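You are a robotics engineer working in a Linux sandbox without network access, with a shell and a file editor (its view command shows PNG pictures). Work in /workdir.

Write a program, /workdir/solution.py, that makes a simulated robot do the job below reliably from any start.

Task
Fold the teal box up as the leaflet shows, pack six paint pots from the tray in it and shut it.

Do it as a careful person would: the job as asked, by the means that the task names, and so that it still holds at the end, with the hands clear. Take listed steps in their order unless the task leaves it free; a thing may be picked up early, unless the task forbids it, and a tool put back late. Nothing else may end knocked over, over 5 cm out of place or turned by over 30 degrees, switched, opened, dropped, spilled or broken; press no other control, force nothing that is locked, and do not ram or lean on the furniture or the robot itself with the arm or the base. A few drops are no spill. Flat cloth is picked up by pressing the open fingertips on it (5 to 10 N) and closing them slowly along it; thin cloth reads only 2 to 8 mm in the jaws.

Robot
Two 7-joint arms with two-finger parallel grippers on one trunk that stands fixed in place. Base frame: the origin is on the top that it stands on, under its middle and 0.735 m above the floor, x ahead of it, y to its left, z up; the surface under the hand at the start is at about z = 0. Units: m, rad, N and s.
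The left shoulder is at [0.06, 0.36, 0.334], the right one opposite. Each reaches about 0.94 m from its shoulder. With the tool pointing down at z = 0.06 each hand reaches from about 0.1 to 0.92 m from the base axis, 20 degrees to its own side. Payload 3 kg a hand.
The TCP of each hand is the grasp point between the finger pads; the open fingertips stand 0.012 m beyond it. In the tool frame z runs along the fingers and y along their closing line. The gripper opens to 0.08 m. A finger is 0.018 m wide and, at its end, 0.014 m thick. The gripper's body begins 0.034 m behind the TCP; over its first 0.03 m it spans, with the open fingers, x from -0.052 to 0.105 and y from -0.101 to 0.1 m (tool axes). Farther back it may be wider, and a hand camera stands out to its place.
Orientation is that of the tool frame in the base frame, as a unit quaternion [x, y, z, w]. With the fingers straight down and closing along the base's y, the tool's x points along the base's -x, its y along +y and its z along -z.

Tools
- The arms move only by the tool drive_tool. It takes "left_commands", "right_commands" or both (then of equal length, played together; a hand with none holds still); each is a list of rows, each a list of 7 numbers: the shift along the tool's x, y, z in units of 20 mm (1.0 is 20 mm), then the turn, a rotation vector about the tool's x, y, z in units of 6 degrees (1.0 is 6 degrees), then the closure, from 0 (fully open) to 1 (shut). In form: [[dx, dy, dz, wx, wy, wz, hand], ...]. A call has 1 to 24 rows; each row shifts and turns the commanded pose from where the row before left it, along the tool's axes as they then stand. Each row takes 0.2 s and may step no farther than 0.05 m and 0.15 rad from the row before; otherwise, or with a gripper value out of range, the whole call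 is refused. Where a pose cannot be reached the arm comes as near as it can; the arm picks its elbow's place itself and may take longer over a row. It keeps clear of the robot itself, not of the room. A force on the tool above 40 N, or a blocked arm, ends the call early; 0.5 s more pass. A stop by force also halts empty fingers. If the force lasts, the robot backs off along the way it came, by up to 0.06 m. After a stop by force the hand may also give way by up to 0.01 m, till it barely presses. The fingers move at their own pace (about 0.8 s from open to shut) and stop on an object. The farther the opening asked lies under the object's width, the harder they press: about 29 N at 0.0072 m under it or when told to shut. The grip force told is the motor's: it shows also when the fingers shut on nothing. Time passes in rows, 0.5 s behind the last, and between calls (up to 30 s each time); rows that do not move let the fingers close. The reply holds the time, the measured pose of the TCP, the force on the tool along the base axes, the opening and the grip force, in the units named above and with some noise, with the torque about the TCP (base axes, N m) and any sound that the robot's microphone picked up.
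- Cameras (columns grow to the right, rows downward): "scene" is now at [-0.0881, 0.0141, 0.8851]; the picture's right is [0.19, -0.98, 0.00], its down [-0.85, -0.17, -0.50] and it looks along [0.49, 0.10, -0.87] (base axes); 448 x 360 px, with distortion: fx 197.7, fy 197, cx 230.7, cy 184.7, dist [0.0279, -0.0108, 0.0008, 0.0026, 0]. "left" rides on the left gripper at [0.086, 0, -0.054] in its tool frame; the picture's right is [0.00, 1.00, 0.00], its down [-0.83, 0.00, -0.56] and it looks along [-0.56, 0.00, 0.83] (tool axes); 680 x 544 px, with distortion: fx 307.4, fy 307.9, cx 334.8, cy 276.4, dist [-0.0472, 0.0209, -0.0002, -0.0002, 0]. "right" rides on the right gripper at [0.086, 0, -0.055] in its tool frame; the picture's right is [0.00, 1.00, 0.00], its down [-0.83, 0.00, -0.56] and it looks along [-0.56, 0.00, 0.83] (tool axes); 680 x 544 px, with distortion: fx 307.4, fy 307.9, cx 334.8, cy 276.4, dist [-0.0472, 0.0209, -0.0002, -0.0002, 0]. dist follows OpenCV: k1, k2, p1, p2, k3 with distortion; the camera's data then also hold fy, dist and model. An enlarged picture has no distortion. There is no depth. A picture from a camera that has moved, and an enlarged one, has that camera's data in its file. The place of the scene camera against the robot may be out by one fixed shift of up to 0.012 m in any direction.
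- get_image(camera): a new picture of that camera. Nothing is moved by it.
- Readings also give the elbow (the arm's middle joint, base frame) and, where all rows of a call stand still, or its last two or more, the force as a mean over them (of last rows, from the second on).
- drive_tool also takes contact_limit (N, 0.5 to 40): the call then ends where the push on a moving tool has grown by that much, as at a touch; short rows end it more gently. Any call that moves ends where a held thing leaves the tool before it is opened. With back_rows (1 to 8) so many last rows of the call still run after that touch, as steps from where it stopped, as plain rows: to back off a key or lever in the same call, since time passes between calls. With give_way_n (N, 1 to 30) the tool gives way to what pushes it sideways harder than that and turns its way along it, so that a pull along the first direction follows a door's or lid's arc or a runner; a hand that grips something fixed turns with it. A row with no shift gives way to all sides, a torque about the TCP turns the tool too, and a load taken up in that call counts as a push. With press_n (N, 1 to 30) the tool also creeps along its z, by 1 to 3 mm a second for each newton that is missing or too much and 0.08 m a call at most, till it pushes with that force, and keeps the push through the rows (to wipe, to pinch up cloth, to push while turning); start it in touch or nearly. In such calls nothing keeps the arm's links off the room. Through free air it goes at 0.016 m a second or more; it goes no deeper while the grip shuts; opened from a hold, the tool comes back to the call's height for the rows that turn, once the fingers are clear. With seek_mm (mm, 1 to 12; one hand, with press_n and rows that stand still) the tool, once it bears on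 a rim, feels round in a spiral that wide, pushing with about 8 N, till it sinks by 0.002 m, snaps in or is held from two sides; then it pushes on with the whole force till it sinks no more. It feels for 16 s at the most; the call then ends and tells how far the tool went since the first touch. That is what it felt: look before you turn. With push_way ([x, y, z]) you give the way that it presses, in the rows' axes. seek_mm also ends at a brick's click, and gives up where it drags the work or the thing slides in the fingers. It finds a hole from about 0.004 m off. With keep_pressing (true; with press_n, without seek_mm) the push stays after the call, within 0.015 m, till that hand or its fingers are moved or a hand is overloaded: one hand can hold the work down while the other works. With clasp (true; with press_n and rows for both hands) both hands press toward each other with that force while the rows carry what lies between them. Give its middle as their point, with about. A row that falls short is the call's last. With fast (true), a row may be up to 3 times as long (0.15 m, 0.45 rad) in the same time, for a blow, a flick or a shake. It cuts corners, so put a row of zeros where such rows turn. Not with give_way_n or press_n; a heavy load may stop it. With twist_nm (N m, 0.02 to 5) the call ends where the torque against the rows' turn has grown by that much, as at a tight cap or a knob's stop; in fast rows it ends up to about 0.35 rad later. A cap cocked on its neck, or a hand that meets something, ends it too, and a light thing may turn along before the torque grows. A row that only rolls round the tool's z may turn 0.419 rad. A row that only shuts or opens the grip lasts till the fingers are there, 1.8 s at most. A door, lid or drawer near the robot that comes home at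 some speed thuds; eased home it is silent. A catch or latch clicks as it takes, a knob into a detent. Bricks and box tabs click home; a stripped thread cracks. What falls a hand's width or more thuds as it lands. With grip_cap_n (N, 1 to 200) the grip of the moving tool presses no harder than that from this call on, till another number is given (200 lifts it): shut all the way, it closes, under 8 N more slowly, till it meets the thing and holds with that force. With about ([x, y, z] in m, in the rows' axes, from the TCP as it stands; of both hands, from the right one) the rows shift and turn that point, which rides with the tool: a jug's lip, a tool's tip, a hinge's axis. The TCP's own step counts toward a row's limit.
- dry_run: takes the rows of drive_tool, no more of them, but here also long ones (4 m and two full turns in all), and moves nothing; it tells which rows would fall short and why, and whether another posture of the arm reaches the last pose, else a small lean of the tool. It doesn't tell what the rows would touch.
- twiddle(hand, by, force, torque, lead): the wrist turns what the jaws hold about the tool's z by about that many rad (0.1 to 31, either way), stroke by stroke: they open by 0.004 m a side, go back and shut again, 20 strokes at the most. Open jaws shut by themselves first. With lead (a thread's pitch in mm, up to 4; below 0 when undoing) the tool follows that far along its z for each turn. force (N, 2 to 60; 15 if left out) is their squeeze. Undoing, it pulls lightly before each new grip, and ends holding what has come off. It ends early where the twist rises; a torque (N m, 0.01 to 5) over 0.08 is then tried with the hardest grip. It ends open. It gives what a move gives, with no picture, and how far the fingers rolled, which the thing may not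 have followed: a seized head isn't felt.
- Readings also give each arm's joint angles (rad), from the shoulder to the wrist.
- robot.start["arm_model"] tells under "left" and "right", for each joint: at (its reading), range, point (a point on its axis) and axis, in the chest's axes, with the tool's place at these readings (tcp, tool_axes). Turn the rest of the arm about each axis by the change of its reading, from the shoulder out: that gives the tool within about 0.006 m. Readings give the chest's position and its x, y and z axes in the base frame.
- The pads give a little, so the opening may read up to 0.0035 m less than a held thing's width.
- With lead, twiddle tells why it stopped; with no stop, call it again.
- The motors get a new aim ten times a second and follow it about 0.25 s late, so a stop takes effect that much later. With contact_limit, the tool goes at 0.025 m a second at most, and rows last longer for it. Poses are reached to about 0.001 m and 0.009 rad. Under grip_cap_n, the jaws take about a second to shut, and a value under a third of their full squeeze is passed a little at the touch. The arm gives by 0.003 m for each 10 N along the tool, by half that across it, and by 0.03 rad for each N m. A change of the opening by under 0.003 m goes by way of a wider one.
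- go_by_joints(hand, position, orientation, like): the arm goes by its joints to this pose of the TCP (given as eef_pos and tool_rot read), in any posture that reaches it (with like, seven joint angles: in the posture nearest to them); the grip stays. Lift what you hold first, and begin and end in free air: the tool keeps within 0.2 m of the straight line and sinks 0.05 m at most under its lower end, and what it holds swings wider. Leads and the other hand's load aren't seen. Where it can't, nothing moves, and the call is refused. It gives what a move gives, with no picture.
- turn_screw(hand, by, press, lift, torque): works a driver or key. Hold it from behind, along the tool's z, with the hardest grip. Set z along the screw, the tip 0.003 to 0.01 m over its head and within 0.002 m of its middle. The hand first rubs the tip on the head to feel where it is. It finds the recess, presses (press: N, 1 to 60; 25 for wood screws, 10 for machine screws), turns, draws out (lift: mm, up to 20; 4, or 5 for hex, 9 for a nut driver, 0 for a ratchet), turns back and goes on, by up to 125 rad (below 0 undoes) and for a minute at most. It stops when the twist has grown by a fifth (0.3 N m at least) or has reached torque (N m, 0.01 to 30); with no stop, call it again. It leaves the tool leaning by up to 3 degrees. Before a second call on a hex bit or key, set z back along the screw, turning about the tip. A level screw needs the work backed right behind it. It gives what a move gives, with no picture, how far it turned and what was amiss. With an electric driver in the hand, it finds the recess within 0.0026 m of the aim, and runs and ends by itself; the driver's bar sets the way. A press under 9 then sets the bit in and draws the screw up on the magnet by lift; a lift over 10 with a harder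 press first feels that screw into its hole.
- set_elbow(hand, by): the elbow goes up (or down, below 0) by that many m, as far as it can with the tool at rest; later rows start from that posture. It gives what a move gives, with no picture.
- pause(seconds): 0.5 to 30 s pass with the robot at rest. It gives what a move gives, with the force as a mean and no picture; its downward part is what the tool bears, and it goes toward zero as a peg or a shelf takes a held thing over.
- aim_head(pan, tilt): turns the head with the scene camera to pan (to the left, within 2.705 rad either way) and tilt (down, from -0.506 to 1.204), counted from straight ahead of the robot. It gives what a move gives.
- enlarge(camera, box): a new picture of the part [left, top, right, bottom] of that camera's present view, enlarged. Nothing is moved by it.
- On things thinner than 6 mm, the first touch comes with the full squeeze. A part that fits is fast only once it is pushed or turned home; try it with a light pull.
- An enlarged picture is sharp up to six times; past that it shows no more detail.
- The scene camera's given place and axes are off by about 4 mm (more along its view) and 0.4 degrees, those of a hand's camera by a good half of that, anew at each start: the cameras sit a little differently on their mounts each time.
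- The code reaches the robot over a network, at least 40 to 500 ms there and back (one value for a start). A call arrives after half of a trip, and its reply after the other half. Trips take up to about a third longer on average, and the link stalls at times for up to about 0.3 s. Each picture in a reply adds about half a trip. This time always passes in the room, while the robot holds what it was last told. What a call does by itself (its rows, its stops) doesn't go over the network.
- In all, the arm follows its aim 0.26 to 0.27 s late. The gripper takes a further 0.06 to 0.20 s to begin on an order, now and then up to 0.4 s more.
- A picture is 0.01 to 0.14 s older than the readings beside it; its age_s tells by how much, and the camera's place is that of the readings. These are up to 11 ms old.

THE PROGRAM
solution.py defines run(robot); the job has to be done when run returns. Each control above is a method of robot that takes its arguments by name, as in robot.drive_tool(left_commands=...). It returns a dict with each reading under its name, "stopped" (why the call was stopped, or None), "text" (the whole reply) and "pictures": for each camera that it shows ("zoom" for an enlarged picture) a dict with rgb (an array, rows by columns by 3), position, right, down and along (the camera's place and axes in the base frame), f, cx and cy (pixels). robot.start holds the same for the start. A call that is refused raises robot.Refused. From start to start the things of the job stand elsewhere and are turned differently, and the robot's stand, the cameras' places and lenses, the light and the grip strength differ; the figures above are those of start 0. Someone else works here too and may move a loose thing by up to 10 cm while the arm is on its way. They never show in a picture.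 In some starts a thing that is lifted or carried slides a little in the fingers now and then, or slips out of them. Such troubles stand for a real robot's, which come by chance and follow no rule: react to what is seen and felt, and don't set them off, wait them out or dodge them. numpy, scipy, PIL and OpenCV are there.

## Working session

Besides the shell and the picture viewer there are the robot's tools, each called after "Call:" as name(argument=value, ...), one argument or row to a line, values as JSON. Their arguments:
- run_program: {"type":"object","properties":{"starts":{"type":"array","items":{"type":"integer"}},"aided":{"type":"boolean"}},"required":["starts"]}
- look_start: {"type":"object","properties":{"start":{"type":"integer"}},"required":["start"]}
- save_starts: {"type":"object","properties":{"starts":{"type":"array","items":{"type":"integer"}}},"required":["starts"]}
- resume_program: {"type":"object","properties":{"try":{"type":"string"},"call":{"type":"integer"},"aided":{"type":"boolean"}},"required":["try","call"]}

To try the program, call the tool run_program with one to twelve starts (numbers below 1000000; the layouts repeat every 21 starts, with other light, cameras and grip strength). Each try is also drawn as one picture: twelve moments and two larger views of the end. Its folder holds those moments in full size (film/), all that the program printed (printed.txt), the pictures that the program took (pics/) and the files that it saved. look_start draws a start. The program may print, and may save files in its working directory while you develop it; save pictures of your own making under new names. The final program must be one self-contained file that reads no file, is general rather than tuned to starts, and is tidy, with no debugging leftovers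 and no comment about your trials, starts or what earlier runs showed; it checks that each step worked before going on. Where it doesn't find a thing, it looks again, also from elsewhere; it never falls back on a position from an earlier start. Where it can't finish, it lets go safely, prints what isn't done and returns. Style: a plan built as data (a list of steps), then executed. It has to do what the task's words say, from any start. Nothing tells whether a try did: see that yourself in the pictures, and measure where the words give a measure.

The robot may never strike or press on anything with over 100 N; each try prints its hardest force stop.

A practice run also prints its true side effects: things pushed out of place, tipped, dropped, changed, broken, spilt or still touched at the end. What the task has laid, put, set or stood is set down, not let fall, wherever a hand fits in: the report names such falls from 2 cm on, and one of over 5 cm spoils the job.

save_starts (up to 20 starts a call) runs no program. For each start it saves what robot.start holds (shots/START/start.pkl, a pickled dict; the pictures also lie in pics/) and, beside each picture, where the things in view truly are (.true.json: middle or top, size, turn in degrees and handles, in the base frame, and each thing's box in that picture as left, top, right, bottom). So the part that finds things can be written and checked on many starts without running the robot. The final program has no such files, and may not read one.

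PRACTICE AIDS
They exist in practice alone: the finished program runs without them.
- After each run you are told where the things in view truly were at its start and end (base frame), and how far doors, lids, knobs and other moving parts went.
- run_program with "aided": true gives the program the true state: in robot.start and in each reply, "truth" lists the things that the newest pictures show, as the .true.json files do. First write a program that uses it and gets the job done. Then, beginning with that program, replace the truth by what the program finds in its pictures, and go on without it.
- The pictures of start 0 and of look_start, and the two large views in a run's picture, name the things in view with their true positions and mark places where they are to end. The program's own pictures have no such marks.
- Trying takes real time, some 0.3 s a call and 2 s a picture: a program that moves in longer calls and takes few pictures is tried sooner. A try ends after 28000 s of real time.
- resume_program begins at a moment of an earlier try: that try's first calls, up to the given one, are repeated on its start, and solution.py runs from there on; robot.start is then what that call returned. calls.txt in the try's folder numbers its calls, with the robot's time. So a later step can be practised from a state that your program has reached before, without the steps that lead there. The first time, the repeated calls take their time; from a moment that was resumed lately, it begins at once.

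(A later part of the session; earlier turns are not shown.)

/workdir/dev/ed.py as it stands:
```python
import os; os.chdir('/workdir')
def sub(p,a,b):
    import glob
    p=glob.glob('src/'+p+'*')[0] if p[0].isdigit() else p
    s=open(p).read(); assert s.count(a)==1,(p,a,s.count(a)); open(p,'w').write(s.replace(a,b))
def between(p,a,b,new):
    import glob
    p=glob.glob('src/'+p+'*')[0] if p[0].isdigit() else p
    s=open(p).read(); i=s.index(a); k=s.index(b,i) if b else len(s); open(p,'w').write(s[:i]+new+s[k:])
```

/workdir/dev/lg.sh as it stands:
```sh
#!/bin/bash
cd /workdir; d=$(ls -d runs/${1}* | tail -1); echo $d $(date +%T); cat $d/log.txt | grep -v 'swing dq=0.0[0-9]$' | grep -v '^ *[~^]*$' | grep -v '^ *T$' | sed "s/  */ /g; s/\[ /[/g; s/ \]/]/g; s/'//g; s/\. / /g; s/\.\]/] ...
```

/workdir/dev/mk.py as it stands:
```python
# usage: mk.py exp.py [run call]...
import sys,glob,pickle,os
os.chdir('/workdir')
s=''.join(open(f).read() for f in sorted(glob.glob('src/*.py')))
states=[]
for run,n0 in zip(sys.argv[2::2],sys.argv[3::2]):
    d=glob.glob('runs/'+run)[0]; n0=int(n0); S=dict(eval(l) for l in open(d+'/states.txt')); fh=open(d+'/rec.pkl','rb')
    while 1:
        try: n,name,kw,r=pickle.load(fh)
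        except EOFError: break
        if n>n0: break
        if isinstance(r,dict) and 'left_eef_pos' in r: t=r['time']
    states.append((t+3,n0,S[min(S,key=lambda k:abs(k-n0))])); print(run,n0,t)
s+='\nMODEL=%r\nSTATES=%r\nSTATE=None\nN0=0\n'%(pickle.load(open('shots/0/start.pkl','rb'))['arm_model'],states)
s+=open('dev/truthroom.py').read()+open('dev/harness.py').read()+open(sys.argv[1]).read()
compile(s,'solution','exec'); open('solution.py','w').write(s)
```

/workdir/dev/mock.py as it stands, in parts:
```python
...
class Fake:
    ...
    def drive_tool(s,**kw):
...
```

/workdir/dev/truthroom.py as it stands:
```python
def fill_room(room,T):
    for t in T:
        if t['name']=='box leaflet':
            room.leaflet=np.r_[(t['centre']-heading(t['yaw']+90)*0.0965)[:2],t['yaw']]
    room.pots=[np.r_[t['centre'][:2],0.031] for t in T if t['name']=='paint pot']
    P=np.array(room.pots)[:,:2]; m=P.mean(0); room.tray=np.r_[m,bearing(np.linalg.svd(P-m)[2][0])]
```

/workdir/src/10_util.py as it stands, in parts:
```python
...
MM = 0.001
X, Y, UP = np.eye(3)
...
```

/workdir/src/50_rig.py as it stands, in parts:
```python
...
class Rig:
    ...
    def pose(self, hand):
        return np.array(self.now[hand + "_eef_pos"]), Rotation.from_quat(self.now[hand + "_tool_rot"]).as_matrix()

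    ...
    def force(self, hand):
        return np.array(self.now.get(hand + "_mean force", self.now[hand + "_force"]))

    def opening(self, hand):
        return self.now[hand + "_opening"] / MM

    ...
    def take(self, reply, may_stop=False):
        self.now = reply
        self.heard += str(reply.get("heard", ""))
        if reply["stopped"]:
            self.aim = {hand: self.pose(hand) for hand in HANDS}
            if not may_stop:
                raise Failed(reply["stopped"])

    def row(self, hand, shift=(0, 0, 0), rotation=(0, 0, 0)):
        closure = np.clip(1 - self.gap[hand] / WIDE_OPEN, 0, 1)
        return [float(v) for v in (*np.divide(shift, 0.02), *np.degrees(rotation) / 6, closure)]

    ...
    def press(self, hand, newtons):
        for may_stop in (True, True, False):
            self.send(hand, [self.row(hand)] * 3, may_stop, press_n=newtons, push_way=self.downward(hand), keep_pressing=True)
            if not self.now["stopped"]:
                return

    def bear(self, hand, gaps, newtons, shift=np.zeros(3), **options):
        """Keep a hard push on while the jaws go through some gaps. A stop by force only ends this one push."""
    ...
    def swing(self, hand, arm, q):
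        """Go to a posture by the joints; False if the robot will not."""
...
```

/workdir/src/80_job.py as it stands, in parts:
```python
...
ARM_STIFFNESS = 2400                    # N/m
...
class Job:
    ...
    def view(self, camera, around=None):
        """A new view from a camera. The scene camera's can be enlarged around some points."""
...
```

```bash
cd /workdir && cat > dev/x.py <<'E'
def main(j):
    rig=j.rig; hand='right'; j.holding='left'; rig.gap['right']=0; rig.gap['left']=47
    inward=j.box.axes[:,1]; j.view('right')
    def ease(to): return np.clip((rig.force(hand)@inward-to)/ARM_STIFFNESS,-3*MM,3*MM)*inward
    rig.press('left',12)
    rig.bear(hand,[24]*4,None,(20-rig.opening(hand))/2*MM*inward)
    rig.bear(hand,[24]*7,None,(27.5*MM-rig.pose(hand)[0][2])*UP)
    rig.bear(hand,[0]*10,None,-5*MM*inward)
    for n,to in ((8,0),(20,0),(30,0),(30,6)): rig.bear(hand,[0]*8,n,ease(to))
    for to in (6,9,12,14,16,18):
        if 'click' not in rig.heard: rig.bear(hand,[13]*8,30,ease(to))
E
python3 dev/mk.py dev/x.py 075_start32 347
```

```text
075_start32 347 631.0
```

Call:
resume_program(
  try="075_start32",
  call=347,
  aided=true,
)

```text
start 32: the program ran to its end; ended at 666 s after 16 calls; force stops 1, the hardest at 40 N; side effects: paint box front is still touched; paint box inner is still touched; paint box left back ear is still touched; paint box roll is still touched; picture: runs/079_start32/film.png
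truly, at the start (base frame, m): teal box middle [0.196, 0.149, 0.002], turned -61.0 degrees; paint pot middle [0.165, -0.119, 0.018], turned -57.0 degrees; teal box inside top [0.197, 0.15, 0.003], turned -61.0 degrees; paint pot middle [0.257, -0.151, 0.018], turned -55.0 degrees; paint pot middle [0.101, -0.149, 0.018], turned -85.0 degrees; paint pot middle [0.13, -0.21, 0.018], turned -71.0 degrees; paint pot middle [0.193, -0.181, 0.018], turned -83.0 degrees; paint pot middle [0.228, -0.09, 0.018], turned -69.0 degrees; box leaflet middle [0.641, 0.166, 0.133], turned -101.0 degrees; folded blue t-shirt middle [0.326, -0.467, 0.031], turned -89.0 degrees; folded green t-shirt middle [0.328, -0.463, 0.01], turned -91.0 degrees; teal box right lid wing middle [0.421, 0.161, 0.002], turned to 0.0 degrees (shut 90.0, open 0.0); teal box right back ear middle [0.338, 0.103, 0.002], turned to 0.0 degrees (shut 90.0, open 0.0); teal box lid flap middle [0.451, 0.291, 0.002], turned to 0.0 degrees (shut 90.0, open 0.0); teal box lid middle [0.37, 0.246, 0.002], turned to 0.0 degrees (shut 90.0, open 0.0); teal box right side middle [0.249, 0.054, 0.002], turned to -0.0 degrees (shut 90.0, open 0.0)
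truly, at the end (base frame, m): teal box middle [0.355, 0.189, 0.002], turned -2.0 degrees; paint pot middle [0.165, -0.119, 0.018], turned -57.0 degrees; teal box inside top [0.355, 0.191, 0.003], turned -2.0 degrees; paint pot middle [0.257, -0.151, 0.018], turned -55.0 degrees; paint pot middle [0.101, -0.149, 0.018], turned -85.0 degrees; paint pot middle [0.13, -0.21, 0.018], turned -71.0 degrees; paint pot middle [0.193, -0.181, 0.018], turned -83.0 degrees; paint pot middle [0.228, -0.09, 0.018], turned -69.0 degrees; teal box front wall middle [0.352, 0.112, 0.027], turned to 89.3 degrees (shut 90.0, open 0.0); teal box inner wall middle [0.352, 0.121, 0.03], turned to 102.3 degrees (shut 90.0, open 0.0); teal box wall top middle [0.352, 0.115, 0.054], turned to 71.4 degrees (shut 90.0, open 0.0); teal box left front ear middle [0.298, 0.118, 0.026], turned to 89.6 degrees (shut 90.0, open 0.0); teal box back wall middle [0.359, 0.291, 0.002], turned to -0.3 degrees (shut 90.0, open 0.0); teal box right front ear middle [0.406, 0.113, 0.026], turned to 89.6 degrees (shut 90.0, open 0.0); teal box left back ear middle [0.3, 0.278, 0.027], turned to 60.4 degrees (shut 90.0, open 0.0); teal box right back ear middle [0.416, 0.272, 0.027], turned to 64.1 degrees (shut 90.0, open 0.0)
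truly, parts that move: teal box right lid wing turns from 90 (shut) to 0 (open) degrees: 0 at the start, 0 to 0 on the way, 0 at the end; teal box right back ear turns from 90 (shut) to 0 (open) degrees: 0 at the start, 0 to 72.3 on the way, 64.1 at the end; teal box lid flap turns from 90 (shut) to 0 (open) degrees: 0 at the start, 0 to 0 on the way, 0 at the end; teal box lid turns from 90 (shut) to 0 (open) degrees: 0 at the start, 0 to 0 on the way, 0 at the end; teal box right side turns from 90 (shut) to 0 (open) degrees: -0 at the start, -0 to -0 on the way, -0 at the end; teal box wall top turns from 90 (shut) to 0 (open) degrees: 22.8 at the start, 16.4 to 71.4 on the way, 71.4 at the end; teal box inner wall turns from 90 (shut) to 0 (open) degrees: 136.1 at the start, 102.3 to 136.1 on the way, 102.3 at the end; teal box front wall turns from 90 (shut) to 0 (open) degrees: 90.6 at the start, 89.3 to 90.6 on the way, 89.3 at the end
```

```bash
cd /workdir; python3 dev/latch.py 079; dev/lg.sh 079 | tail -n 7
```

```text
350 l p12 1 91.8 53.3 F9 12 o43.7 g0 | 91 25 135 -1 -1 90 90  
351 r p -1 -65.6 54.8 F-0 3 o24.1 g1 | 90 16 115 -1 -1 90 90  
352 r p -2 -65.3 27.6 F1 4 o24.2 g1 | 90 21 135 -1 -1 90 90  
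353 r p -2 -73.0 27.0 F-5 3 o8.9 g35 | 91 56 123 -1 -1 90 90  
354 r p8 -2 -73.1 26.9 F-2 9 o8.8 g35 | 91 58 121 -1 -1 90 90  
355 r p20 -2 -73.1 26.7 F-4 18 o8.8 g35 | 90 59 120 -1 -1 90 90  
356 r p30 -2 -73.1 26.6 F-4 28 o8.9 g35 | 90 60 120 -1 -1 90 90  
357 r p30 -2 -73.1 26.5 F2 28 o8.9 g34 | 90 60 120 -1 -1 90 90  
358 r p30 -2 -71.1 22.9 F-2 4 o13.2 g1 | 90 59 116 -1 -1 90 90  STOP
359 r p30 -1 -70.7 21.9 F-4 31 o14.7 g6 | 89 71 102 -1 -1 90 90  
360 r p30 -1 -70.8 21.9 F4 29 o14.7 g5 | 89 71 102 -1 -1 90 90  
361 r p30 -1 -71.0 21.9 F8 32 o14.6 g5 | 89 71 102 -1 -1 90 90  
362 r p30 -1 -71.2 21.8 F11 31 o14.3 g5 | 89 71 102 -1 -1 90 90  
363 r p30 -1 -71.4 21.7 F12 30 o14.2 g5 | 89 71 102 -1 -1 90 90  
357 t651 r [-0.3 -74.1 26.5] F [-3.6 1.7 28.3] M o8.9 h11
358 t653 r [-0.8 -77.1 22.9] F [-0.8 -2 4.4] M o13.2 h3 stopped in row 1 (right hand): the force on the tool passed its limit at 40 N (the readings are from after the stop); the commanded pose is now the measured one
359 t655 r [-0.5 -76.7 21.9] F [-5.9 -4.2 30.7] M o14.7 h3
360 t658 r [-0.4 -76.8 21.9] F [-4.2 3.6 29.1] M o14.7 h4
361 t660 r [-0.3 -77 21.9] F [-3.6 8.4 32.2] M o14.6 h4
362 t663 r [0.3 -79.1 21.8] F [-2.3 10.7 30.8] M o14.3 h4
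363 t666 r [0.8 -83.3 21.7] F [-1.9 11.5 30.2] M o14.2 h2
```

```bash
cd /workdir && cat > dev/x.py <<'E'
def main(j):
    rig=j.rig; hand='right'; j.holding='left'; rig.gap['right']=0; rig.gap['left']=47
    inward=j.box.axes[:,1]; j.view('right')
    def ease(to): return np.clip((rig.force(hand)@inward-to)/ARM_STIFFNESS,-3*MM,3*MM)*inward
    rig.press('left',12)
    rig.bear(hand,[24]*4,None,(20-rig.opening(hand))/2*MM*inward)
    rig.bear(hand,[24]*7,None,(27.5*MM-rig.pose(hand)[0][2])*UP)
    rig.bear(hand,[0]*10,None,-5*MM*inward)
    rig.bear(hand,[14]*4,None,ease(2))
    rig.bear(hand,[9.2]*6,None,ease(2))
    for n in (5,10,15,20,25,30,30):
        if 'click' not in rig.heard: rig.bear(hand,[9.2]*8,n,ease(4))
    rig.bear(hand,[18]*6,28)
E
python3 dev/mk.py dev/x.py 075_start32 347
```

```text
075_start32 347 631.0
```

Call:
resume_program(
  try="075_start32",
  call=347,
  aided=true,
)

```text
start 32: the program ran to its end; ended at 666 s after 16 calls; force stops 0; side effects: paint box inner is still touched; paint box right back ear is still touched; paint box left back ear is still touched; paint box roll is still touched; picture: runs/080_start32/film.png
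truly, at the start (base frame, m): teal box middle [0.196, 0.149, 0.002], turned -61.0 degrees; paint pot middle [0.165, -0.119, 0.018], turned -57.0 degrees; teal box inside top [0.197, 0.15, 0.003], turned -61.0 degrees; paint pot middle [0.257, -0.151, 0.018], turned -55.0 degrees; paint pot middle [0.101, -0.149, 0.018], turned -85.0 degrees; paint pot middle [0.13, -0.21, 0.018], turned -71.0 degrees; paint pot middle [0.193, -0.181, 0.018], turned -83.0 degrees; paint pot middle [0.228, -0.09, 0.018], turned -69.0 degrees; box leaflet middle [0.641, 0.166, 0.133], turned -101.0 degrees; folded blue t-shirt middle [0.326, -0.467, 0.031], turned -89.0 degrees; folded green t-shirt middle [0.328, -0.463, 0.01], turned -91.0 degrees; teal box right lid wing middle [0.421, 0.161, 0.002], turned to 0.0 degrees (shut 90.0, open 0.0); teal box right back ear middle [0.338, 0.103, 0.002], turned to 0.0 degrees (shut 90.0, open 0.0); teal box lid flap middle [0.451, 0.291, 0.002], turned to 0.0 degrees (shut 90.0, open 0.0); teal box lid middle [0.37, 0.246, 0.002], turned to 0.0 degrees (shut 90.0, open 0.0); teal box right side middle [0.249, 0.054, 0.002], turned to -0.0 degrees (shut 90.0, open 0.0)
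truly, at the end (base frame, m): teal box middle [0.355, 0.196, 0.001], turned -2.0 degrees; paint pot middle [0.165, -0.119, 0.018], turned -57.0 degrees; teal box inside top [0.355, 0.197, 0.003], turned -2.0 degrees; paint pot middle [0.257, -0.151, 0.018], turned -55.0 degrees; paint pot middle [0.101, -0.149, 0.018], turned -85.0 degrees; paint pot middle [0.13, -0.21, 0.018], turned -71.0 degrees; paint pot middle [0.193, -0.181, 0.018], turned -83.0 degrees; paint pot middle [0.228, -0.09, 0.018], turned -69.0 degrees; teal box front wall middle [0.352, 0.119, 0.027], turned to 89.3 degrees (shut 90.0, open 0.0); teal box inner wall middle [0.352, 0.128, 0.03], turned to 100.7 degrees (shut 90.0, open 0.0); teal box wall top middle [0.352, 0.122, 0.054], turned to 72.3 degrees (shut 90.0, open 0.0); teal box back wall middle [0.358, 0.298, 0.002], turned to 0.2 degrees (shut 90.0, open 0.0); teal box left front ear middle [0.298, 0.124, 0.026], turned to 89.6 degrees (shut 90.0, open 0.0); teal box right front ear middle [0.406, 0.12, 0.026], turned to 89.6 degrees (shut 90.0, open 0.0); teal box left back ear middle [0.301, 0.282, 0.026], turned to 67.5 degrees (shut 90.0, open 0.0); teal box right back ear middle [0.415, 0.278, 0.026], turned to 67.5 degrees (shut 90.0, open 0.0)
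truly, parts that move: teal box right lid wing turns from 90 (shut) to 0 (open) degrees: 0 at the start, 0 to 0 on the way, 0 at the end; teal box right back ear turns from 90 (shut) to 0 (open) degrees: 0 at the start, 0 to 72.3 on the way, 67.5 at the end; teal box lid flap turns from 90 (shut) to 0 (open) degrees: 0 at the start, 0 to 0 on the way, 0 at the end; teal box lid turns from 90 (shut) to 0 (open) degrees: 0 at the start, 0 to 0 on the way, 0 at the end; teal box right side turns from 90 (shut) to 0 (open) degrees: -0 at the start, -0 to -0 on the way, -0 at the end; teal box wall top turns from 90 (shut) to 0 (open) degrees: 22.8 at the start, 16.4 to 72.3 on the way, 72.3 at the end; teal box inner wall turns from 90 (shut) to 0 (open) degrees: 136.1 at the start, 100.7 to 136.1 on the way, 100.7 at the end; teal box front wall turns from 90 (shut) to 0 (open) degrees: 90.6 at the start, 89.3 to 90.6 on the way, 89.3 at the end
```

```bash
cd /workdir; python3 dev/latch.py 080; for i in 0 1 2 3 5 6 10 12 13 16; do echo "$i: B$(grep -c BETTER my/mock/$i.txt) NR$(grep -c 'NO ROUTE' my/mock/$i.txt) $(tail -n1 my/mock/$i.txt | cut -c1-10,55-120)"; done
```

```text
350 l p12 1 91.8 53.3 F9 12 o43.7 g0 | 91 25 135 -1 -1 90 90  
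351 r p -1 -65.6 54.8 F-0 3 o24.1 g1 | 90 16 115 -1 -1 90 90  
352 r p -1 -65.3 27.7 F0 4 o24.2 g2 | 90 21 135 -1 -1 90 90  
353 r p -1 -73.2 27.1 F-5 3 o8.9 g35 | 91 56 123 -1 -1 90 90  
354 r p -2 -70.8 27.4 F3 -1 o14.1 g2 | 90 47 125 -1 -1 90 90  
355 r p -1 -72.4 26.6 F-6 1 o10.6 g9 | 91 54 123 -1 -1 90 90  
356 r p5 -2 -72.8 26.4 F1 3 o10.3 g6 | 90 56 122 -1 -1 90 90  
357 r p10 -2 -71.7 23.7 F3 0 o16.6 g0 | 90 52 121 -1 -1 90 90  STOP
358 r p15 -1 -72.8 23.5 F1 0 o13.2 g1 | 90 55 121 -1 -1 90 90  STOP
359 r p20 -2 -72.7 23.0 F-5 19 o10.7 g6 | 90 57 121 -1 -1 90 90  
360 r p25 -1 -72.6 22.9 F2 24 o10.6 g7 | 90 57 120 -1 -1 90 90  
361 r p30 -1 -72.6 22.8 F2 29 o10.7 g7 | 90 58 119 -1 -1 90 90  
362 r p30 -1 -72.7 22.7 F1 31 o10.7 g6 | 90 59 118 -1 -1 90 90  
363 r p28 -1 -72.7 21.7 F1 27 o18.5 g0 | 89 72 101 -1 -1 90 90  
0: B1 NR0 == 19 crea [ 0.37  0.12 -2.  ]
1: B3 NR0 == 29 takehut t=949 calls 438 cpu 368 [ 0.287  0.119 -6.954]
2: B3 NR0 == 29 takehut t=893 calls 415 cpu 586 [ 0.305  0.156 -7.142]
3: B5 NR0 == 29 takehut t=974 calls 455 cpu 502 [ 0.309  0.137 -0.156]
5: B0 NR0 AssertionE
6: B2 NR0 == 29 takehut t=960 calls 438 cpu 244 [ 0.324  0.108 -1.596]
10: B4 NR0 == 25 pack6 -2.229]
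12: B4 NR0 == 29 takehut t=961 calls 444 cpu 414 [ 0.346  0.129 -4.547]
13: B5 NR0 == 29 takehut t=1011 calls 456 cpu 465 [ 0.304  0.103 -1.496]
16: B3 NR0 == 29 takehut t=944 calls 436 cpu 220 [ 0.37  0.12 -2.  ]
```

```bash
cd /workdir && cat > dev/x.py <<'E'
def main(j):
    rig=j.rig; hand='right'; j.holding='left'; rig.gap['right']=0; rig.gap['left']=47
    inward=j.box.axes[:,1]; j.view('right')
    def ease(to): return np.clip((rig.force(hand)@inward-to)/ARM_STIFFNESS,-3*MM,3*MM)*inward
    rig.press('left',12)
    rig.bear(hand,[24]*4,None,(20-rig.opening(hand))/2*MM*inward)
    rig.bear(hand,[24]*7,None,(27.5*MM-rig.pose(hand)[0][2])*UP)
    rig.bear(hand,[0]*10,None,-5*MM*inward)
    rig.bear(hand,[15]*4,None,ease(0))
    for g,n in ((15,10),(15,10),(15,25),(15,8),(7.5,8),(7.5,8),(7.5,14),(7.5,20),(7.5,25),(7.5,30),(7.5,30),(15,28)):
        if 'click' not in rig.heard: rig.bear(hand,[g]*8,n,ease(0))
E
python3 dev/mk.py dev/x.py 075_start32 347 075_start31 394
```

```text
075_start32 347 631.0
075_start31 394 573.2
```

Call:
resume_program(
  try="075_start32",
  call=347,
  aided=true,
)

```text
start 32: the program ran to its end; ended at 675 s after 19 calls; force stops 0; side effects: paint box right back ear is still touched; paint box left back ear is still touched; paint box roll is still touched; picture: runs/081_start32/film.png
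truly, at the start (base frame, m): teal box middle [0.196, 0.149, 0.002], turned -61.0 degrees; paint pot middle [0.165, -0.119, 0.018], turned -57.0 degrees; teal box inside top [0.197, 0.15, 0.003], turned -61.0 degrees; paint pot middle [0.257, -0.151, 0.018], turned -55.0 degrees; paint pot middle [0.101, -0.149, 0.018], turned -85.0 degrees; paint pot middle [0.13, -0.21, 0.018], turned -71.0 degrees; paint pot middle [0.193, -0.181, 0.018], turned -83.0 degrees; paint pot middle [0.228, -0.09, 0.018], turned -69.0 degrees; box leaflet middle [0.641, 0.166, 0.133], turned -101.0 degrees; folded blue t-shirt middle [0.326, -0.467, 0.031], turned -89.0 degrees; folded green t-shirt middle [0.328, -0.463, 0.01], turned -91.0 degrees; teal box right lid wing middle [0.421, 0.161, 0.002], turned to 0.0 degrees (shut 90.0, open 0.0); teal box right back ear middle [0.338, 0.103, 0.002], turned to 0.0 degrees (shut 90.0, open 0.0); teal box lid flap middle [0.451, 0.291, 0.002], turned to 0.0 degrees (shut 90.0, open 0.0); teal box lid middle [0.37, 0.246, 0.002], turned to 0.0 degrees (shut 90.0, open 0.0); teal box right side middle [0.249, 0.054, 0.002], turned to -0.0 degrees (shut 90.0, open 0.0)
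truly, at the end (base frame, m): teal box middle [0.355, 0.196, 0.001], turned -2.0 degrees; paint pot middle [0.165, -0.119, 0.018], turned -57.0 degrees; teal box inside top [0.355, 0.198, 0.003], turned -2.0 degrees; paint pot middle [0.257, -0.151, 0.018], turned -55.0 degrees; paint pot middle [0.101, -0.149, 0.018], turned -85.0 degrees; paint pot middle [0.13, -0.21, 0.018], turned -71.0 degrees; paint pot middle [0.193, -0.181, 0.018], turned -83.0 degrees; paint pot middle [0.228, -0.09, 0.018], turned -69.0 degrees; teal box front wall middle [0.352, 0.12, 0.027], turned to 89.6 degrees (shut 90.0, open 0.0); teal box inner wall middle [0.353, 0.128, 0.03], turned to 105.7 degrees (shut 90.0, open 0.0); teal box wall top middle [0.352, 0.123, 0.054], turned to 70.4 degrees (shut 90.0, open 0.0); teal box left front ear middle [0.299, 0.125, 0.026], turned to 89.6 degrees (shut 90.0, open 0.0); teal box back wall middle [0.358, 0.298, 0.002], turned to 0.2 degrees (shut 90.0, open 0.0); teal box right front ear middle [0.406, 0.121, 0.026], turned to 89.6 degrees (shut 90.0, open 0.0); teal box left back ear middle [0.301, 0.282, 0.026], turned to 67.9 degrees (shut 90.0, open 0.0); teal box right back ear middle [0.415, 0.278, 0.026], turned to 68.0 degrees (shut 90.0, open 0.0)
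truly, parts that move: teal box right lid wing turns from 90 (shut) to 0 (open) degrees: 0 at the start, 0 to 0 on the way, 0 at the end; teal box right back ear turns from 90 (shut) to 0 (open) degrees: 0 at the start, 0 to 72.3 on the way, 68 at the end; teal box lid flap turns from 90 (shut) to 0 (open) degrees: 0 at the start, 0 to 0 on the way, 0 at the end; teal box lid turns from 90 (shut) to 0 (open) degrees: 0 at the start, 0 to 0 on the way, 0 at the end; teal box right side turns from 90 (shut) to 0 (open) degrees: -0 at the start, -0 to -0 on the way, -0 at the end; teal box wall top turns from 90 (shut) to 0 (open) degrees: 22.8 at the start, 16.4 to 70.4 on the way, 70.4 at the end; teal box inner wall turns from 90 (shut) to 0 (open) degrees: 136.1 at the start, 105.7 to 136.1 on the way, 105.7 at the end; teal box front wall turns from 90 (shut) to 0 (open) degrees: 90.6 at the start, 89.6 to 90.6 on the way, 89.6 at the end
```

```bash
cd /workdir; python3 dev/latch.py 081
```

```text
350 l p12 1 91.8 53.3 F9 12 o43.7 g0 | 91 25 135 -1 -1 90 90  
351 r p -1 -65.6 54.8 F-0 3 o24.1 g1 | 90 16 115 -1 -1 90 90  
352 r p -2 -65.3 28.2 F1 3 o24.2 g1 | 90 21 135 -1 -1 90 90  
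353 r p -1 -73.2 27.1 F-6 4 o8.9 g35 | 91 55 124 -1 -1 90 90  
354 r p -2 -70.6 27.5 F2 -1 o14.9 g1 | 90 46 125 -1 -1 90 90  
355 r p10 -1 -70.2 24.0 F-4 12 o14.9 g2 | 90 46 124 -1 -1 90 90  
356 r p10 -1 -70.3 24.0 F1 10 o14.9 g2 | 90 47 124 -1 -1 90 90  
357 r p25 -1 -69.9 23.0 F-5 24 o16.3 g6 | 90 56 114 -1 -1 90 90  
358 r p8 -2 -70.3 23.6 F0 1 o14.9 g1 | 90 53 119 -1 -1 90 90  STOP
359 r p8 -2 -72.4 23.3 F-8 8 o9.9 g12 | 91 56 122 -1 -1 90 90  
360 r p8 -2 -72.8 23.0 F0 7 o8.9 g10 | 90 58 121 -1 -1 90 90  
361 r p14 -2 -72.8 22.9 F-2 14 o8.8 g10 | 90 59 120 -1 -1 90 90  
362 r p20 -1 -72.8 22.8 F-4 20 o8.8 g10 | 90 60 119 -1 -1 90 90  
363 r p25 -1 -72.9 22.7 F-1 25 o8.8 g10 | 90 61 119 -1 -1 90 90  
364 r p30 -1 -72.9 22.6 F-3 30 o8.8 g10 | 90 61 118 -1 -1 90 90  
365 r p30 -1 -73.0 22.5 F1 31 o8.8 g10 | 90 62 118 -1 -1 90 90  
366 r p28 -1 -73.1 21.7 F-0 27 o15.2 g0 | 90 70 106 -1 -1 90 90  
```

```bash
cd /workdir && dev/lg.sh 081 | grep stopped | cut -c1-200; cat > dev/x.py <<'E'
def main(j):
    rig=j.rig; hand='right'; j.holding='left'; rig.gap['right']=0; rig.gap['left']=47
    inward=j.box.axes[:,1]; j.view('right')
    def ease(to): return np.clip((rig.force(hand)@inward-to)/ARM_STIFFNESS,-3*MM,3*MM)*inward
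    rig.press('left',12)
    rig.bear(hand,[24]*4,None,(20-rig.opening(hand))/2*MM*inward)
    rig.bear(hand,[24]*7,None,(27.5*MM-rig.pose(hand)[0][2])*UP)
    rig.bear(hand,[0]*10,None,-5*MM*inward)
    rig.bear(hand,[18]*4,None,ease(2))
    for g,n in ((18,10),(18,20),(18,30),(18,14),(7.5,14),(7.5,14),(7.5,20),(7.5,25),(7.5,30),(7.5,30),(18,28)):
        if 'click' not in rig.heard: rig.bear(hand,[g]*8,n,ease(2))
E
python3 dev/mk.py dev/x.py 075_start32 347 075_start31 394
```

```text
358 t654 r [0.2 -75.2 23.6] F [-0.6 0.5 1.4] M o14.9 h12 stopped in row 8 (right hand): the held thing left the tool; the commanded pose is now the measured one
075_start32 347 631.0
075_start31 394 573.2
```

Call:
resume_program(
  try="075_start32",
  call=347,
  aided=true,
)

```text
start 32: the program ran to its end; ended at 673 s after 18 calls; force stops 0; side effects: paint box right back ear is still touched; paint box left back ear is still touched; paint box roll is still touched; picture: runs/082_start32/film.png
truly, at the start (base frame, m): teal box middle [0.196, 0.149, 0.002], turned -61.0 degrees; paint pot middle [0.165, -0.119, 0.018], turned -57.0 degrees; teal box inside top [0.197, 0.15, 0.003], turned -61.0 degrees; paint pot middle [0.257, -0.151, 0.018], turned -55.0 degrees; paint pot middle [0.101, -0.149, 0.018], turned -85.0 degrees; paint pot middle [0.13, -0.21, 0.018], turned -71.0 degrees; paint pot middle [0.193, -0.181, 0.018], turned -83.0 degrees; paint pot middle [0.228, -0.09, 0.018], turned -69.0 degrees; box leaflet middle [0.641, 0.166, 0.133], turned -101.0 degrees; folded blue t-shirt middle [0.326, -0.467, 0.031], turned -89.0 degrees; folded green t-shirt middle [0.328, -0.463, 0.01], turned -91.0 degrees; teal box right lid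 wing middle [0.421, 0.161, 0.002], turned to 0.0 degrees (shut 90.0, open 0.0); teal box right back ear middle [0.338, 0.103, 0.002], turned to 0.0 degrees (shut 90.0, open 0.0); teal box lid flap middle [0.451, 0.291, 0.002], turned to 0.0 degrees (shut 90.0, open 0.0); teal box lid middle [0.37, 0.246, 0.002], turned to 0.0 degrees (shut 90.0, open 0.0); teal box right side middle [0.249, 0.054, 0.002], turned to -0.0 degrees (shut 90.0, open 0.0)
truly, at the end (base frame, m): teal box middle [0.355, 0.197, 0.001], turned -2.0 degrees; paint pot middle [0.165, -0.119, 0.018], turned -57.0 degrees; teal box inside top [0.355, 0.198, 0.003], turned -2.0 degrees; paint pot middle [0.257, -0.151, 0.018], turned -55.0 degrees; paint pot middle [0.101, -0.149, 0.018], turned -85.0 degrees; paint pot middle [0.13, -0.21, 0.018], turned -71.0 degrees; paint pot middle [0.193, -0.181, 0.018], turned -83.0 degrees; paint pot middle [0.228, -0.09, 0.018], turned -69.0 degrees; teal box front wall middle [0.352, 0.12, 0.027], turned to 89.5 degrees (shut 90.0, open 0.0); teal box inner wall middle [0.352, 0.128, 0.03], turned to 105.6 degrees (shut 90.0, open 0.0); teal box wall top middle [0.352, 0.123, 0.054], turned to 70.4 degrees (shut 90.0, open 0.0); teal box back wall middle [0.358, 0.299, 0.002], turned to 0.2 degrees (shut 90.0, open 0.0); teal box left front ear middle [0.298, 0.125, 0.026], turned to 89.6 degrees (shut 90.0, open 0.0); teal box right front ear middle [0.406, 0.122, 0.026], turned to 89.6 degrees (shut 90.0, open 0.0); teal box left back ear middle [0.301, 0.282, 0.026], turned to 68.4 degrees (shut 90.0, open 0.0); teal box right back ear middle [0.414, 0.278, 0.026], turned to 68.4 degrees (shut 90.0, open 0.0)
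truly, parts that move: teal box right lid wing turns from 90 (shut) to 0 (open) degrees: 0 at the start, 0 to 0 on the way, 0 at the end; teal box right back ear turns from 90 (shut) to 0 (open) degrees: 0 at the start, 0 to 72.3 on the way, 68.4 at the end; teal box lid flap turns from 90 (shut) to 0 (open) degrees: 0 at the start, 0 to 0 on the way, 0 at the end; teal box lid turns from 90 (shut) to 0 (open) degrees: 0 at the start, 0 to 0 on the way, 0 at the end; teal box right side turns from 90 (shut) to 0 (open) degrees: -0 at the start, -0 to -0 on the way, -0 at the end; teal box wall top turns from 90 (shut) to 0 (open) degrees: 22.8 at the start, 16.5 to 70.4 on the way, 70.4 at the end; teal box inner wall turns from 90 (shut) to 0 (open) degrees: 136.1 at the start, 98.8 to 136.1 on the way, 105.6 at the end; teal box front wall turns from 90 (shut) to 0 (open) degrees: 90.6 at the start, 89 to 90.6 on the way, 89.5 at the end
```

```bash
cd /workdir; python3 dev/latch.py 082
```

```text
350 l p12 1 91.8 53.3 F9 12 o43.7 g0 | 91 25 135 -1 -1 90 90  
351 r p -1 -65.7 54.8 F-0 3 o24.0 g1 | 90 16 116 -1 -1 90 90  
352 r p -2 -65.2 27.8 F0 4 o24.3 g2 | 90 21 135 -1 -1 90 90  
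353 r p -1 -73.1 27.2 F-5 3 o8.9 g35 | 91 55 124 -1 -1 90 90  
354 r p -1 -71.1 26.9 F1 0 o18.0 g1 | 90 45 124 -1 -1 90 90  
355 r p10 -0 -69.6 24.1 F0 9 o17.9 g0 | 90 45 124 -1 -1 90 90  
356 r p20 -0 -68.6 23.4 F-1 21 o18.3 g2 | 90 55 113 -1 -1 90 90  
357 r p30 -0 -68.6 21.8 F-1 28 o18.7 g3 | 89 70 99 -1 -1 90 90  
358 r p14 -0 -69.3 22.6 F-1 3 o18.0 g1 | 89 64 105 -1 -1 90 90  STOP
359 r p14 -1 -73.0 22.5 F-8 14 o9.3 g12 | 90 65 115 -1 -1 90 90  
360 r p14 -1 -73.1 22.5 F-1 13 o9.3 g12 | 90 65 115 -1 -1 90 90  
361 r p20 -1 -73.1 22.5 F-2 19 o9.3 g12 | 90 65 115 -1 -1 90 90  
362 r p25 -1 -73.1 22.4 F0 25 o9.4 g12 | 90 65 115 -1 -1 90 90  
363 r p30 -1 -73.1 22.3 F-1 30 o9.4 g12 | 90 66 114 -1 -1 90 90  
364 r p30 -1 -73.2 22.1 F1 30 o9.4 g12 | 90 67 113 -1 -1 90 90  
365 r p28 -0 -73.9 21.7 F3 28 o18.2 g0 | 90 70 106 -1 -1 90 90  
```

```bash
cd /workdir && cat > /tmp/e.py <<'E'
exec(open('/workdir/dev/ed.py').read())
between('50','    def bear(','    def swing(','''    def bear(self, hand, gap, newtons, shift=np.zeros(3), rotation=np.zeros(3), count=8):
        """Keep a hard push on while the jaws go to a gap and the tool moves a little. A stop only ends this one push."""
        self.gap[hand], R = gap, self.aim[hand][1]
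        options = {"press_n": newtons, "keep_pressing": True} if newtons else {}
        rows = [self.row(hand, shift @ R / count, rotation @ R / count)] * count
        self.take(self.robot.drive_tool(**{hand + "_commands": rows}, **options), may_stop=True)
        self.aim[hand] = self.pose(hand)

''')
E
python3 /tmp/e.py; cat > dev/x.py <<'E'
def main(j):
    rig=j.rig; hand='right'; j.holding='left'; rig.gap['right']=0; rig.gap['left']=47
    inward=j.box.axes[:,1]; j.view('right'); tilt=-np.radians(1)*j.box.axes[:,0]
    def ease(to): return np.clip((rig.force(hand)@inward-to)/ARM_STIFFNESS,-3*MM,3*MM)*inward
    rig.press('left',12)
    rig.bear(hand,24,None,(20-rig.opening(hand))/2*MM*inward,count=4)
    rig.bear(hand,24,None,(27.5*MM-rig.pose(hand)[0][2])*UP)
    rig.bear(hand,0,None,-5*MM*inward,count=10)
    rig.bear(hand,16,None,ease(2),count=4)
    for g,n,a in ((16,12,0),(16,12,3),(16,12,2),(16,12,2),(16,20,0),(16,25,0),(16,30,0),(16,30,2),(16,30,2)):
        if 'click' not in rig.heard: rig.bear(hand,g,n,ease(0)-a*0.5*MM*inward,a*tilt)
E
python3 dev/mk.py dev/x.py 075_start32 347 075_start31 394
```

```text
075_start32 347 631.0
075_start31 394 573.2
```

Call:
resume_program(
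  try="075_start32",
  call=347,
  aided=true,
)

```text
start 32: the program ran to its end; ended at 667 s after 16 calls; force stops 0; side effects: paint box inner is still touched; paint box right back ear is still touched; paint box left back ear is still touched; paint box roll is still touched; picture: runs/083_start32/film.png
truly, at the start (base frame, m): teal box middle [0.196, 0.149, 0.002], turned -61.0 degrees; paint pot middle [0.165, -0.119, 0.018], turned -57.0 degrees; teal box inside top [0.197, 0.15, 0.003], turned -61.0 degrees; paint pot middle [0.257, -0.151, 0.018], turned -55.0 degrees; paint pot middle [0.101, -0.149, 0.018], turned -85.0 degrees; paint pot middle [0.13, -0.21, 0.018], turned -71.0 degrees; paint pot middle [0.193, -0.181, 0.018], turned -83.0 degrees; paint pot middle [0.228, -0.09, 0.018], turned -69.0 degrees; box leaflet middle [0.641, 0.166, 0.133], turned -101.0 degrees; folded blue t-shirt middle [0.326, -0.467, 0.031], turned -89.0 degrees; folded green t-shirt middle [0.328, -0.463, 0.01], turned -91.0 degrees; teal box right lid wing middle [0.421, 0.161, 0.002], turned to 0.0 degrees (shut 90.0, open 0.0); teal box right back ear middle [0.338, 0.103, 0.002], turned to 0.0 degrees (shut 90.0, open 0.0); teal box lid flap middle [0.451, 0.291, 0.002], turned to 0.0 degrees (shut 90.0, open 0.0); teal box lid middle [0.37, 0.246, 0.002], turned to 0.0 degrees (shut 90.0, open 0.0); teal box right side middle [0.249, 0.054, 0.002], turned to -0.0 degrees (shut 90.0, open 0.0)
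truly, at the end (base frame, m): teal box middle [0.354, 0.197, 0.001], turned -2.0 degrees; paint pot middle [0.165, -0.119, 0.018], turned -57.0 degrees; teal box inside top [0.355, 0.198, 0.003], turned -2.0 degrees; paint pot middle [0.257, -0.151, 0.018], turned -55.0 degrees; paint pot middle [0.101, -0.149, 0.018], turned -85.0 degrees; paint pot middle [0.13, -0.21, 0.018], turned -71.0 degrees; paint pot middle [0.193, -0.181, 0.018], turned -83.0 degrees; paint pot middle [0.228, -0.09, 0.018], turned -69.0 degrees; teal box front wall middle [0.351, 0.12, 0.027], turned to 89.9 degrees (shut 90.0, open 0.0); teal box inner wall middle [0.352, 0.127, 0.03], turned to 108.4 degrees (shut 90.0, open 0.0); teal box wall top middle [0.352, 0.123, 0.054], turned to 69.6 degrees (shut 90.0, open 0.0); teal box back wall middle [0.358, 0.299, 0.002], turned to 0.2 degrees (shut 90.0, open 0.0); teal box left front ear middle [0.298, 0.125, 0.026], turned to 89.6 degrees (shut 90.0, open 0.0); teal box right front ear middle [0.405, 0.121, 0.026], turned to 89.6 degrees (shut 90.0, open 0.0); teal box left back ear middle [0.301, 0.282, 0.026], turned to 68.3 degrees (shut 90.0, open 0.0); teal box right back ear middle [0.414, 0.278, 0.026], turned to 68.0 degrees (shut 90.0, open 0.0)
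truly, parts that move: teal box right lid wing turns from 90 (shut) to 0 (open) degrees: 0 at the start, 0 to 0 on the way, 0 at the end; teal box right back ear turns from 90 (shut) to 0 (open) degrees: 0 at the start, 0 to 72.3 on the way, 68 at the end; teal box lid flap turns from 90 (shut) to 0 (open) degrees: 0 at the start, 0 to 0 on the way, 0 at the end; teal box lid turns from 90 (shut) to 0 (open) degrees: 0 at the start, 0 to 0 on the way, 0 at the end; teal box right side turns from 90 (shut) to 0 (open) degrees: -0 at the start, -0 to -0 on the way, -0 at the end; teal box wall top turns from 90 (shut) to 0 (open) degrees: 22.8 at the start, 16.4 to 69.7 on the way, 69.6 at the end; teal box inner wall turns from 90 (shut) to 0 (open) degrees: 136.1 at the start, 106.9 to 136.1 on the way, 108.4 at the end; teal box front wall turns from 90 (shut) to 0 (open) degrees: 90.6 at the start, 89.9 to 90.6 on the way, 89.9 at the end
```

```bash
cd /workdir; python3 dev/latch.py 083
```

```text
350 l p12 1 91.8 53.3 F9 12 o43.7 g0 | 91 25 135 -1 -1 90 90  
351 r p -1 -65.6 54.8 F-0 3 o24.1 g1 | 90 16 115 -1 -1 90 90  
352 r p -1 -65.3 27.9 F-1 5 o24.4 g2 | 90 21 135 -1 -1 90 90  
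353 r p -1 -73.3 27.3 F-5 3 o8.7 g35 | 91 56 123 -1 -1 90 90  
354 r p -2 -71.2 26.9 F1 2 o16.0 g1 | 90 46 124 -1 -1 90 90  
355 r p12 -1 -70.0 23.7 F-4 12 o15.8 g2 | 90 50 120 -1 -1 90 90  
356 r p12 -1 -72.0 23.5 F1 11 o16.1 g1 | 90 52 121 -1 -1 90 90  
357 r p12 -1 -72.5 23.3 F-1 13 o16.0 g0 | 90 53 121 -1 -1 90 90  
358 r p12 -0 -73.8 23.2 F2 12 o16.2 g1 | 91 55 122 -1 -1 90 90  
359 r p20 -1 -73.0 22.5 F1 19 o16.0 g0 | 90 65 112 -1 -1 90 90  
360 r p25 -1 -72.7 22.0 F-2 25 o16.0 g1 | 90 69 107 -1 -1 90 90  
361 r p30 -1 -72.7 22.0 F-2 30 o16.0 g0 | 90 70 107 -1 -1 90 90  
362 r p30 -1 -73.5 22.0 F1 32 o16.6 g4 | 90 70 107 -1 -1 90 90  
363 r p30 -0 -74.0 21.6 F4 27 o16.8 g4 | 90 70 108 -1 -1 90 90  
```

```bash
cd /workdir && cat > dev/x.py <<'E'
def main(j):
    rig=j.rig; hand='right'; j.holding='left'; rig.gap['right']=0; rig.gap['left']=47
    inward=j.box.axes[:,1]; j.view('right'); tilt=-np.radians(1)*j.box.axes[:,0]
    def ease(to): return np.clip((rig.force(hand)@inward-to)/ARM_STIFFNESS,-3*MM,3*MM)*inward
    rig.press('left',12)
    rig.bear(hand,24,None,(20-rig.opening(hand))/2*MM*inward,count=4)
    rig.bear(hand,24,None,(27.5*MM-rig.pose(hand)[0][2])*UP)
    rig.bear(hand,0,None,-5*MM*inward,count=10)
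    rig.bear(hand,18,None,ease(2),count=4)
    for g,n,dy in ((18,12,0),(18,30,0),(18,30,0),(7.5,18,-2.5),(7.5,30,0),(7.5,30,0)):
        if 'click' not in rig.heard: rig.bear(hand,g,n,ease(1)+dy*MM*inward)
    rig.bear(hand,7.5,None,ease(3)+1*MM*inward,3*tilt)
    rig.bear(hand,7.5,None,ease(3)+(rig.force(hand)[2]-36)/3300*UP)
    rig.bear(hand,13,None)
E
python3 dev/mk.py dev/x.py 075_start32 347 075_start31 394
```

```text
075_start32 347 631.0
075_start31 394 573.2
```

Call:
resume_program(
  try="075_start32",
  call=347,
  aided=true,
)

```text
start 32: the program ran to its end; ended at 668 s after 16 calls; force stops 0; side effects: paint box inner is still touched; paint box right back ear is still touched; paint box left back ear is still touched; paint box roll is still touched; picture: runs/084_start32/film.png
truly, at the start (base frame, m): teal box middle [0.196, 0.149, 0.002], turned -61.0 degrees; paint pot middle [0.165, -0.119, 0.018], turned -57.0 degrees; teal box inside top [0.197, 0.15, 0.003], turned -61.0 degrees; paint pot middle [0.257, -0.151, 0.018], turned -55.0 degrees; paint pot middle [0.101, -0.149, 0.018], turned -85.0 degrees; paint pot middle [0.13, -0.21, 0.018], turned -71.0 degrees; paint pot middle [0.193, -0.181, 0.018], turned -83.0 degrees; paint pot middle [0.228, -0.09, 0.018], turned -69.0 degrees; box leaflet middle [0.641, 0.166, 0.133], turned -101.0 degrees; folded blue t-shirt middle [0.326, -0.467, 0.031], turned -89.0 degrees; folded green t-shirt middle [0.328, -0.463, 0.01], turned -91.0 degrees; teal box right lid wing middle [0.421, 0.161, 0.002], turned to 0.0 degrees (shut 90.0, open 0.0); teal box right back ear middle [0.338, 0.103, 0.002], turned to 0.0 degrees (shut 90.0, open 0.0); teal box lid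 flap middle [0.451, 0.291, 0.002], turned to 0.0 degrees (shut 90.0, open 0.0); teal box lid middle [0.37, 0.246, 0.002], turned to 0.0 degrees (shut 90.0, open 0.0); teal box right side middle [0.249, 0.054, 0.002], turned to -0.0 degrees (shut 90.0, open 0.0)
truly, at the end (base frame, m): teal box middle [0.354, 0.195, 0.002], turned -2.0 degrees; paint pot middle [0.165, -0.119, 0.018], turned -57.0 degrees; teal box inside top [0.355, 0.197, 0.003], turned -2.0 degrees; paint pot middle [0.257, -0.151, 0.018], turned -55.0 degrees; paint pot middle [0.101, -0.149, 0.018], turned -85.0 degrees; paint pot middle [0.13, -0.21, 0.018], turned -71.0 degrees; paint pot middle [0.193, -0.181, 0.018], turned -83.0 degrees; paint pot middle [0.228, -0.09, 0.018], turned -69.0 degrees; teal box front wall middle [0.352, 0.119, 0.027], turned to 90.0 degrees (shut 90.0, open 0.0); teal box inner wall middle [0.352, 0.126, 0.031], turned to 114.1 degrees (shut 90.0, open 0.0); teal box wall top middle [0.352, 0.122, 0.054], turned to 62.1 degrees (shut 90.0, open 0.0); teal box back wall middle [0.358, 0.297, 0.002], turned to 0.2 degrees (shut 90.0, open 0.0); teal box right front ear middle [0.406, 0.12, 0.026], turned to 89.6 degrees (shut 90.0, open 0.0); teal box left front ear middle [0.298, 0.124, 0.026], turned to 89.6 degrees (shut 90.0, open 0.0); teal box left back ear middle [0.301, 0.281, 0.026], turned to 67.2 degrees (shut 90.0, open 0.0); teal box right back ear middle [0.414, 0.277, 0.026], turned to 67.2 degrees (shut 90.0, open 0.0)
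truly, parts that move: teal box right lid wing turns from 90 (shut) to 0 (open) degrees: 0 at the start, 0 to 0 on the way, 0 at the end; teal box right back ear turns from 90 (shut) to 0 (open) degrees: 0 at the start, 0 to 72.3 on the way, 67.2 at the end; teal box lid flap turns from 90 (shut) to 0 (open) degrees: 0 at the start, 0 to 0 on the way, 0 at the end; teal box lid turns from 90 (shut) to 0 (open) degrees: 0 at the start, 0 to 0 on the way, 0 at the end; teal box right side turns from 90 (shut) to 0 (open) degrees: -0 at the start, -0 to -0 on the way, -0 at the end; teal box wall top turns from 90 (shut) to 0 (open) degrees: 22.8 at the start, 16.5 to 73.8 on the way, 62.1 at the end; teal box inner wall turns from 90 (shut) to 0 (open) degrees: 136.1 at the start, 94.7 to 136.1 on the way, 114.1 at the end; teal box front wall turns from 90 (shut) to 0 (open) degrees: 90.6 at the start, 89 to 90.6 on the way, 90 at the end
```

```bash
cd /workdir; python3 dev/latch.py 084
```

```text
350 l p12 1 91.8 53.3 F9 12 o43.7 g0 | 91 25 135 -1 -1 90 90  
351 r p -1 -65.4 54.7 F-1 3 o24.1 g1 | 90 16 115 -1 -1 90 90  
352 r p -1 -65.3 27.7 F-2 5 o24.5 g2 | 90 21 135 -1 -1 90 90  
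353 r p -1 -73.3 27.2 F-4 3 o8.7 g35 | 91 56 123 -1 -1 90 90  
354 r p -2 -70.8 26.8 F1 0 o18.0 g1 | 90 46 123 -1 -1 90 90  
355 r p12 -0 -69.6 23.7 F-1 11 o17.9 g0 | 90 50 118 -1 -1 90 90  
356 r p30 -0 -68.8 22.2 F-4 29 o18.6 g4 | 90 65 102 -1 -1 90 90  
357 r p30 -0 -69.3 21.6 F-2 31 o18.6 g4 | 89 74 95 -1 -1 90 90  
358 r p18 -0 -71.3 21.6 F9 18 o13.5 g34 | 89 71 104 -1 -1 90 90  
359 r p30 -1 -73.4 21.8 F-12 30 o9.0 g10 | 90 70 110 -1 -1 90 90  
360 r p30 -1 -73.4 21.8 F-4 32 o9.0 g10 | 90 70 110 -1 -1 90 90  
361 r p -1 -73.5 21.9 F1 26 o9.0 g10 | 90 70 110 -1 -1 90 90  
362 r p -1 -73.5 21.8 F3 32 o9.1 g11 | 90 71 110 -1 -1 90 90  
363 r p 0 -72.6 22.7 F2 1 o13.3 g1 | 90 62 114 -1 -1 90 90  
```

```bash
cd /workdir && python3 dev/latch.py 075_start32 200 | awk '/ p28 /{print prev} {prev=$0}' | cut -c1-60; cat > dev/x.py <<'E'
def main(j):
    rig=j.rig; hand='right'; j.holding='left'; rig.gap['right']=0; rig.gap['left']=47
    inward=j.box.axes[:,1]; j.view('right'); tilt=-np.radians(1)*j.box.axes[:,0]
    def ease(to): return np.clip((rig.force(hand)@inward-to)/ARM_STIFFNESS,-3*MM,3*MM)*inward
    rig.press('left',12)
    rig.bear(hand,24,None,(20-rig.opening(hand))/2*MM*inward,count=4)
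    rig.bear(hand,24,None,(27.5*MM-rig.pose(hand)[0][2])*UP)
    rig.bear(hand,0,None,-5*MM*inward,count=10)
    rig.bear(hand,17,None,ease(2),count=4)
    for g,n,dy in ((17,12,0),(17,30,-1),(17,30,0),(6,16,0),(6,16,0),(6,30,0),(6,30,0)):
        if 'click' not in rig.heard: rig.bear(hand,g,n,ease(1)+dy*MM*inward)
    for a,b in ((6,7.5),(7.5,8.2),(8.2,8.9),(8.9,9.6),(9.6,11)):
        rows=[]
        for rig.gap[hand] in np.linspace(a,b,8): rows.append(rig.row(hand))
        rig.take(rig.robot.drive_tool(right_commands=rows,press_n=30,keep_pressing=True),may_stop=True)
E
python3 dev/mk.py dev/x.py 075_start32 347 075_start31 394
```

```text
358 r p30 -1 -73.9 22.2 F-3 30 o9.3 g9 | 90 64 116 90 90 90 
371 r p30 -1 -73.6 22.6 F-0 29 o9.0 g18 | 90 62 117 90 90 90
384 r p30 -1 -73.4 22.0 F-1 29 o9.6 g8 | 90 68 112 90 90 90 
397 r p30 -2 -73.0 22.5 F-2 30 o9.2 g23 | 90 63 116 90 90 90
410 r p30 -1 -73.0 21.9 F-1 30 o9.1 g10 | 90 68 112 90 90 90
423 r p30 -1 -74.0 22.2 F-1 30 o9.0 g19 | 90 64 115 90 90 90
436 r p30 -0 -73.5 21.8 F-2 31 o9.6 g11 | 90 69 111 90 90 90
449 r p30 -2 -73.5 22.6 F-1 28 o8.9 g22 | 90 63 117 90 90 90
075_start32 347 631.0
075_start31 394 573.2
```

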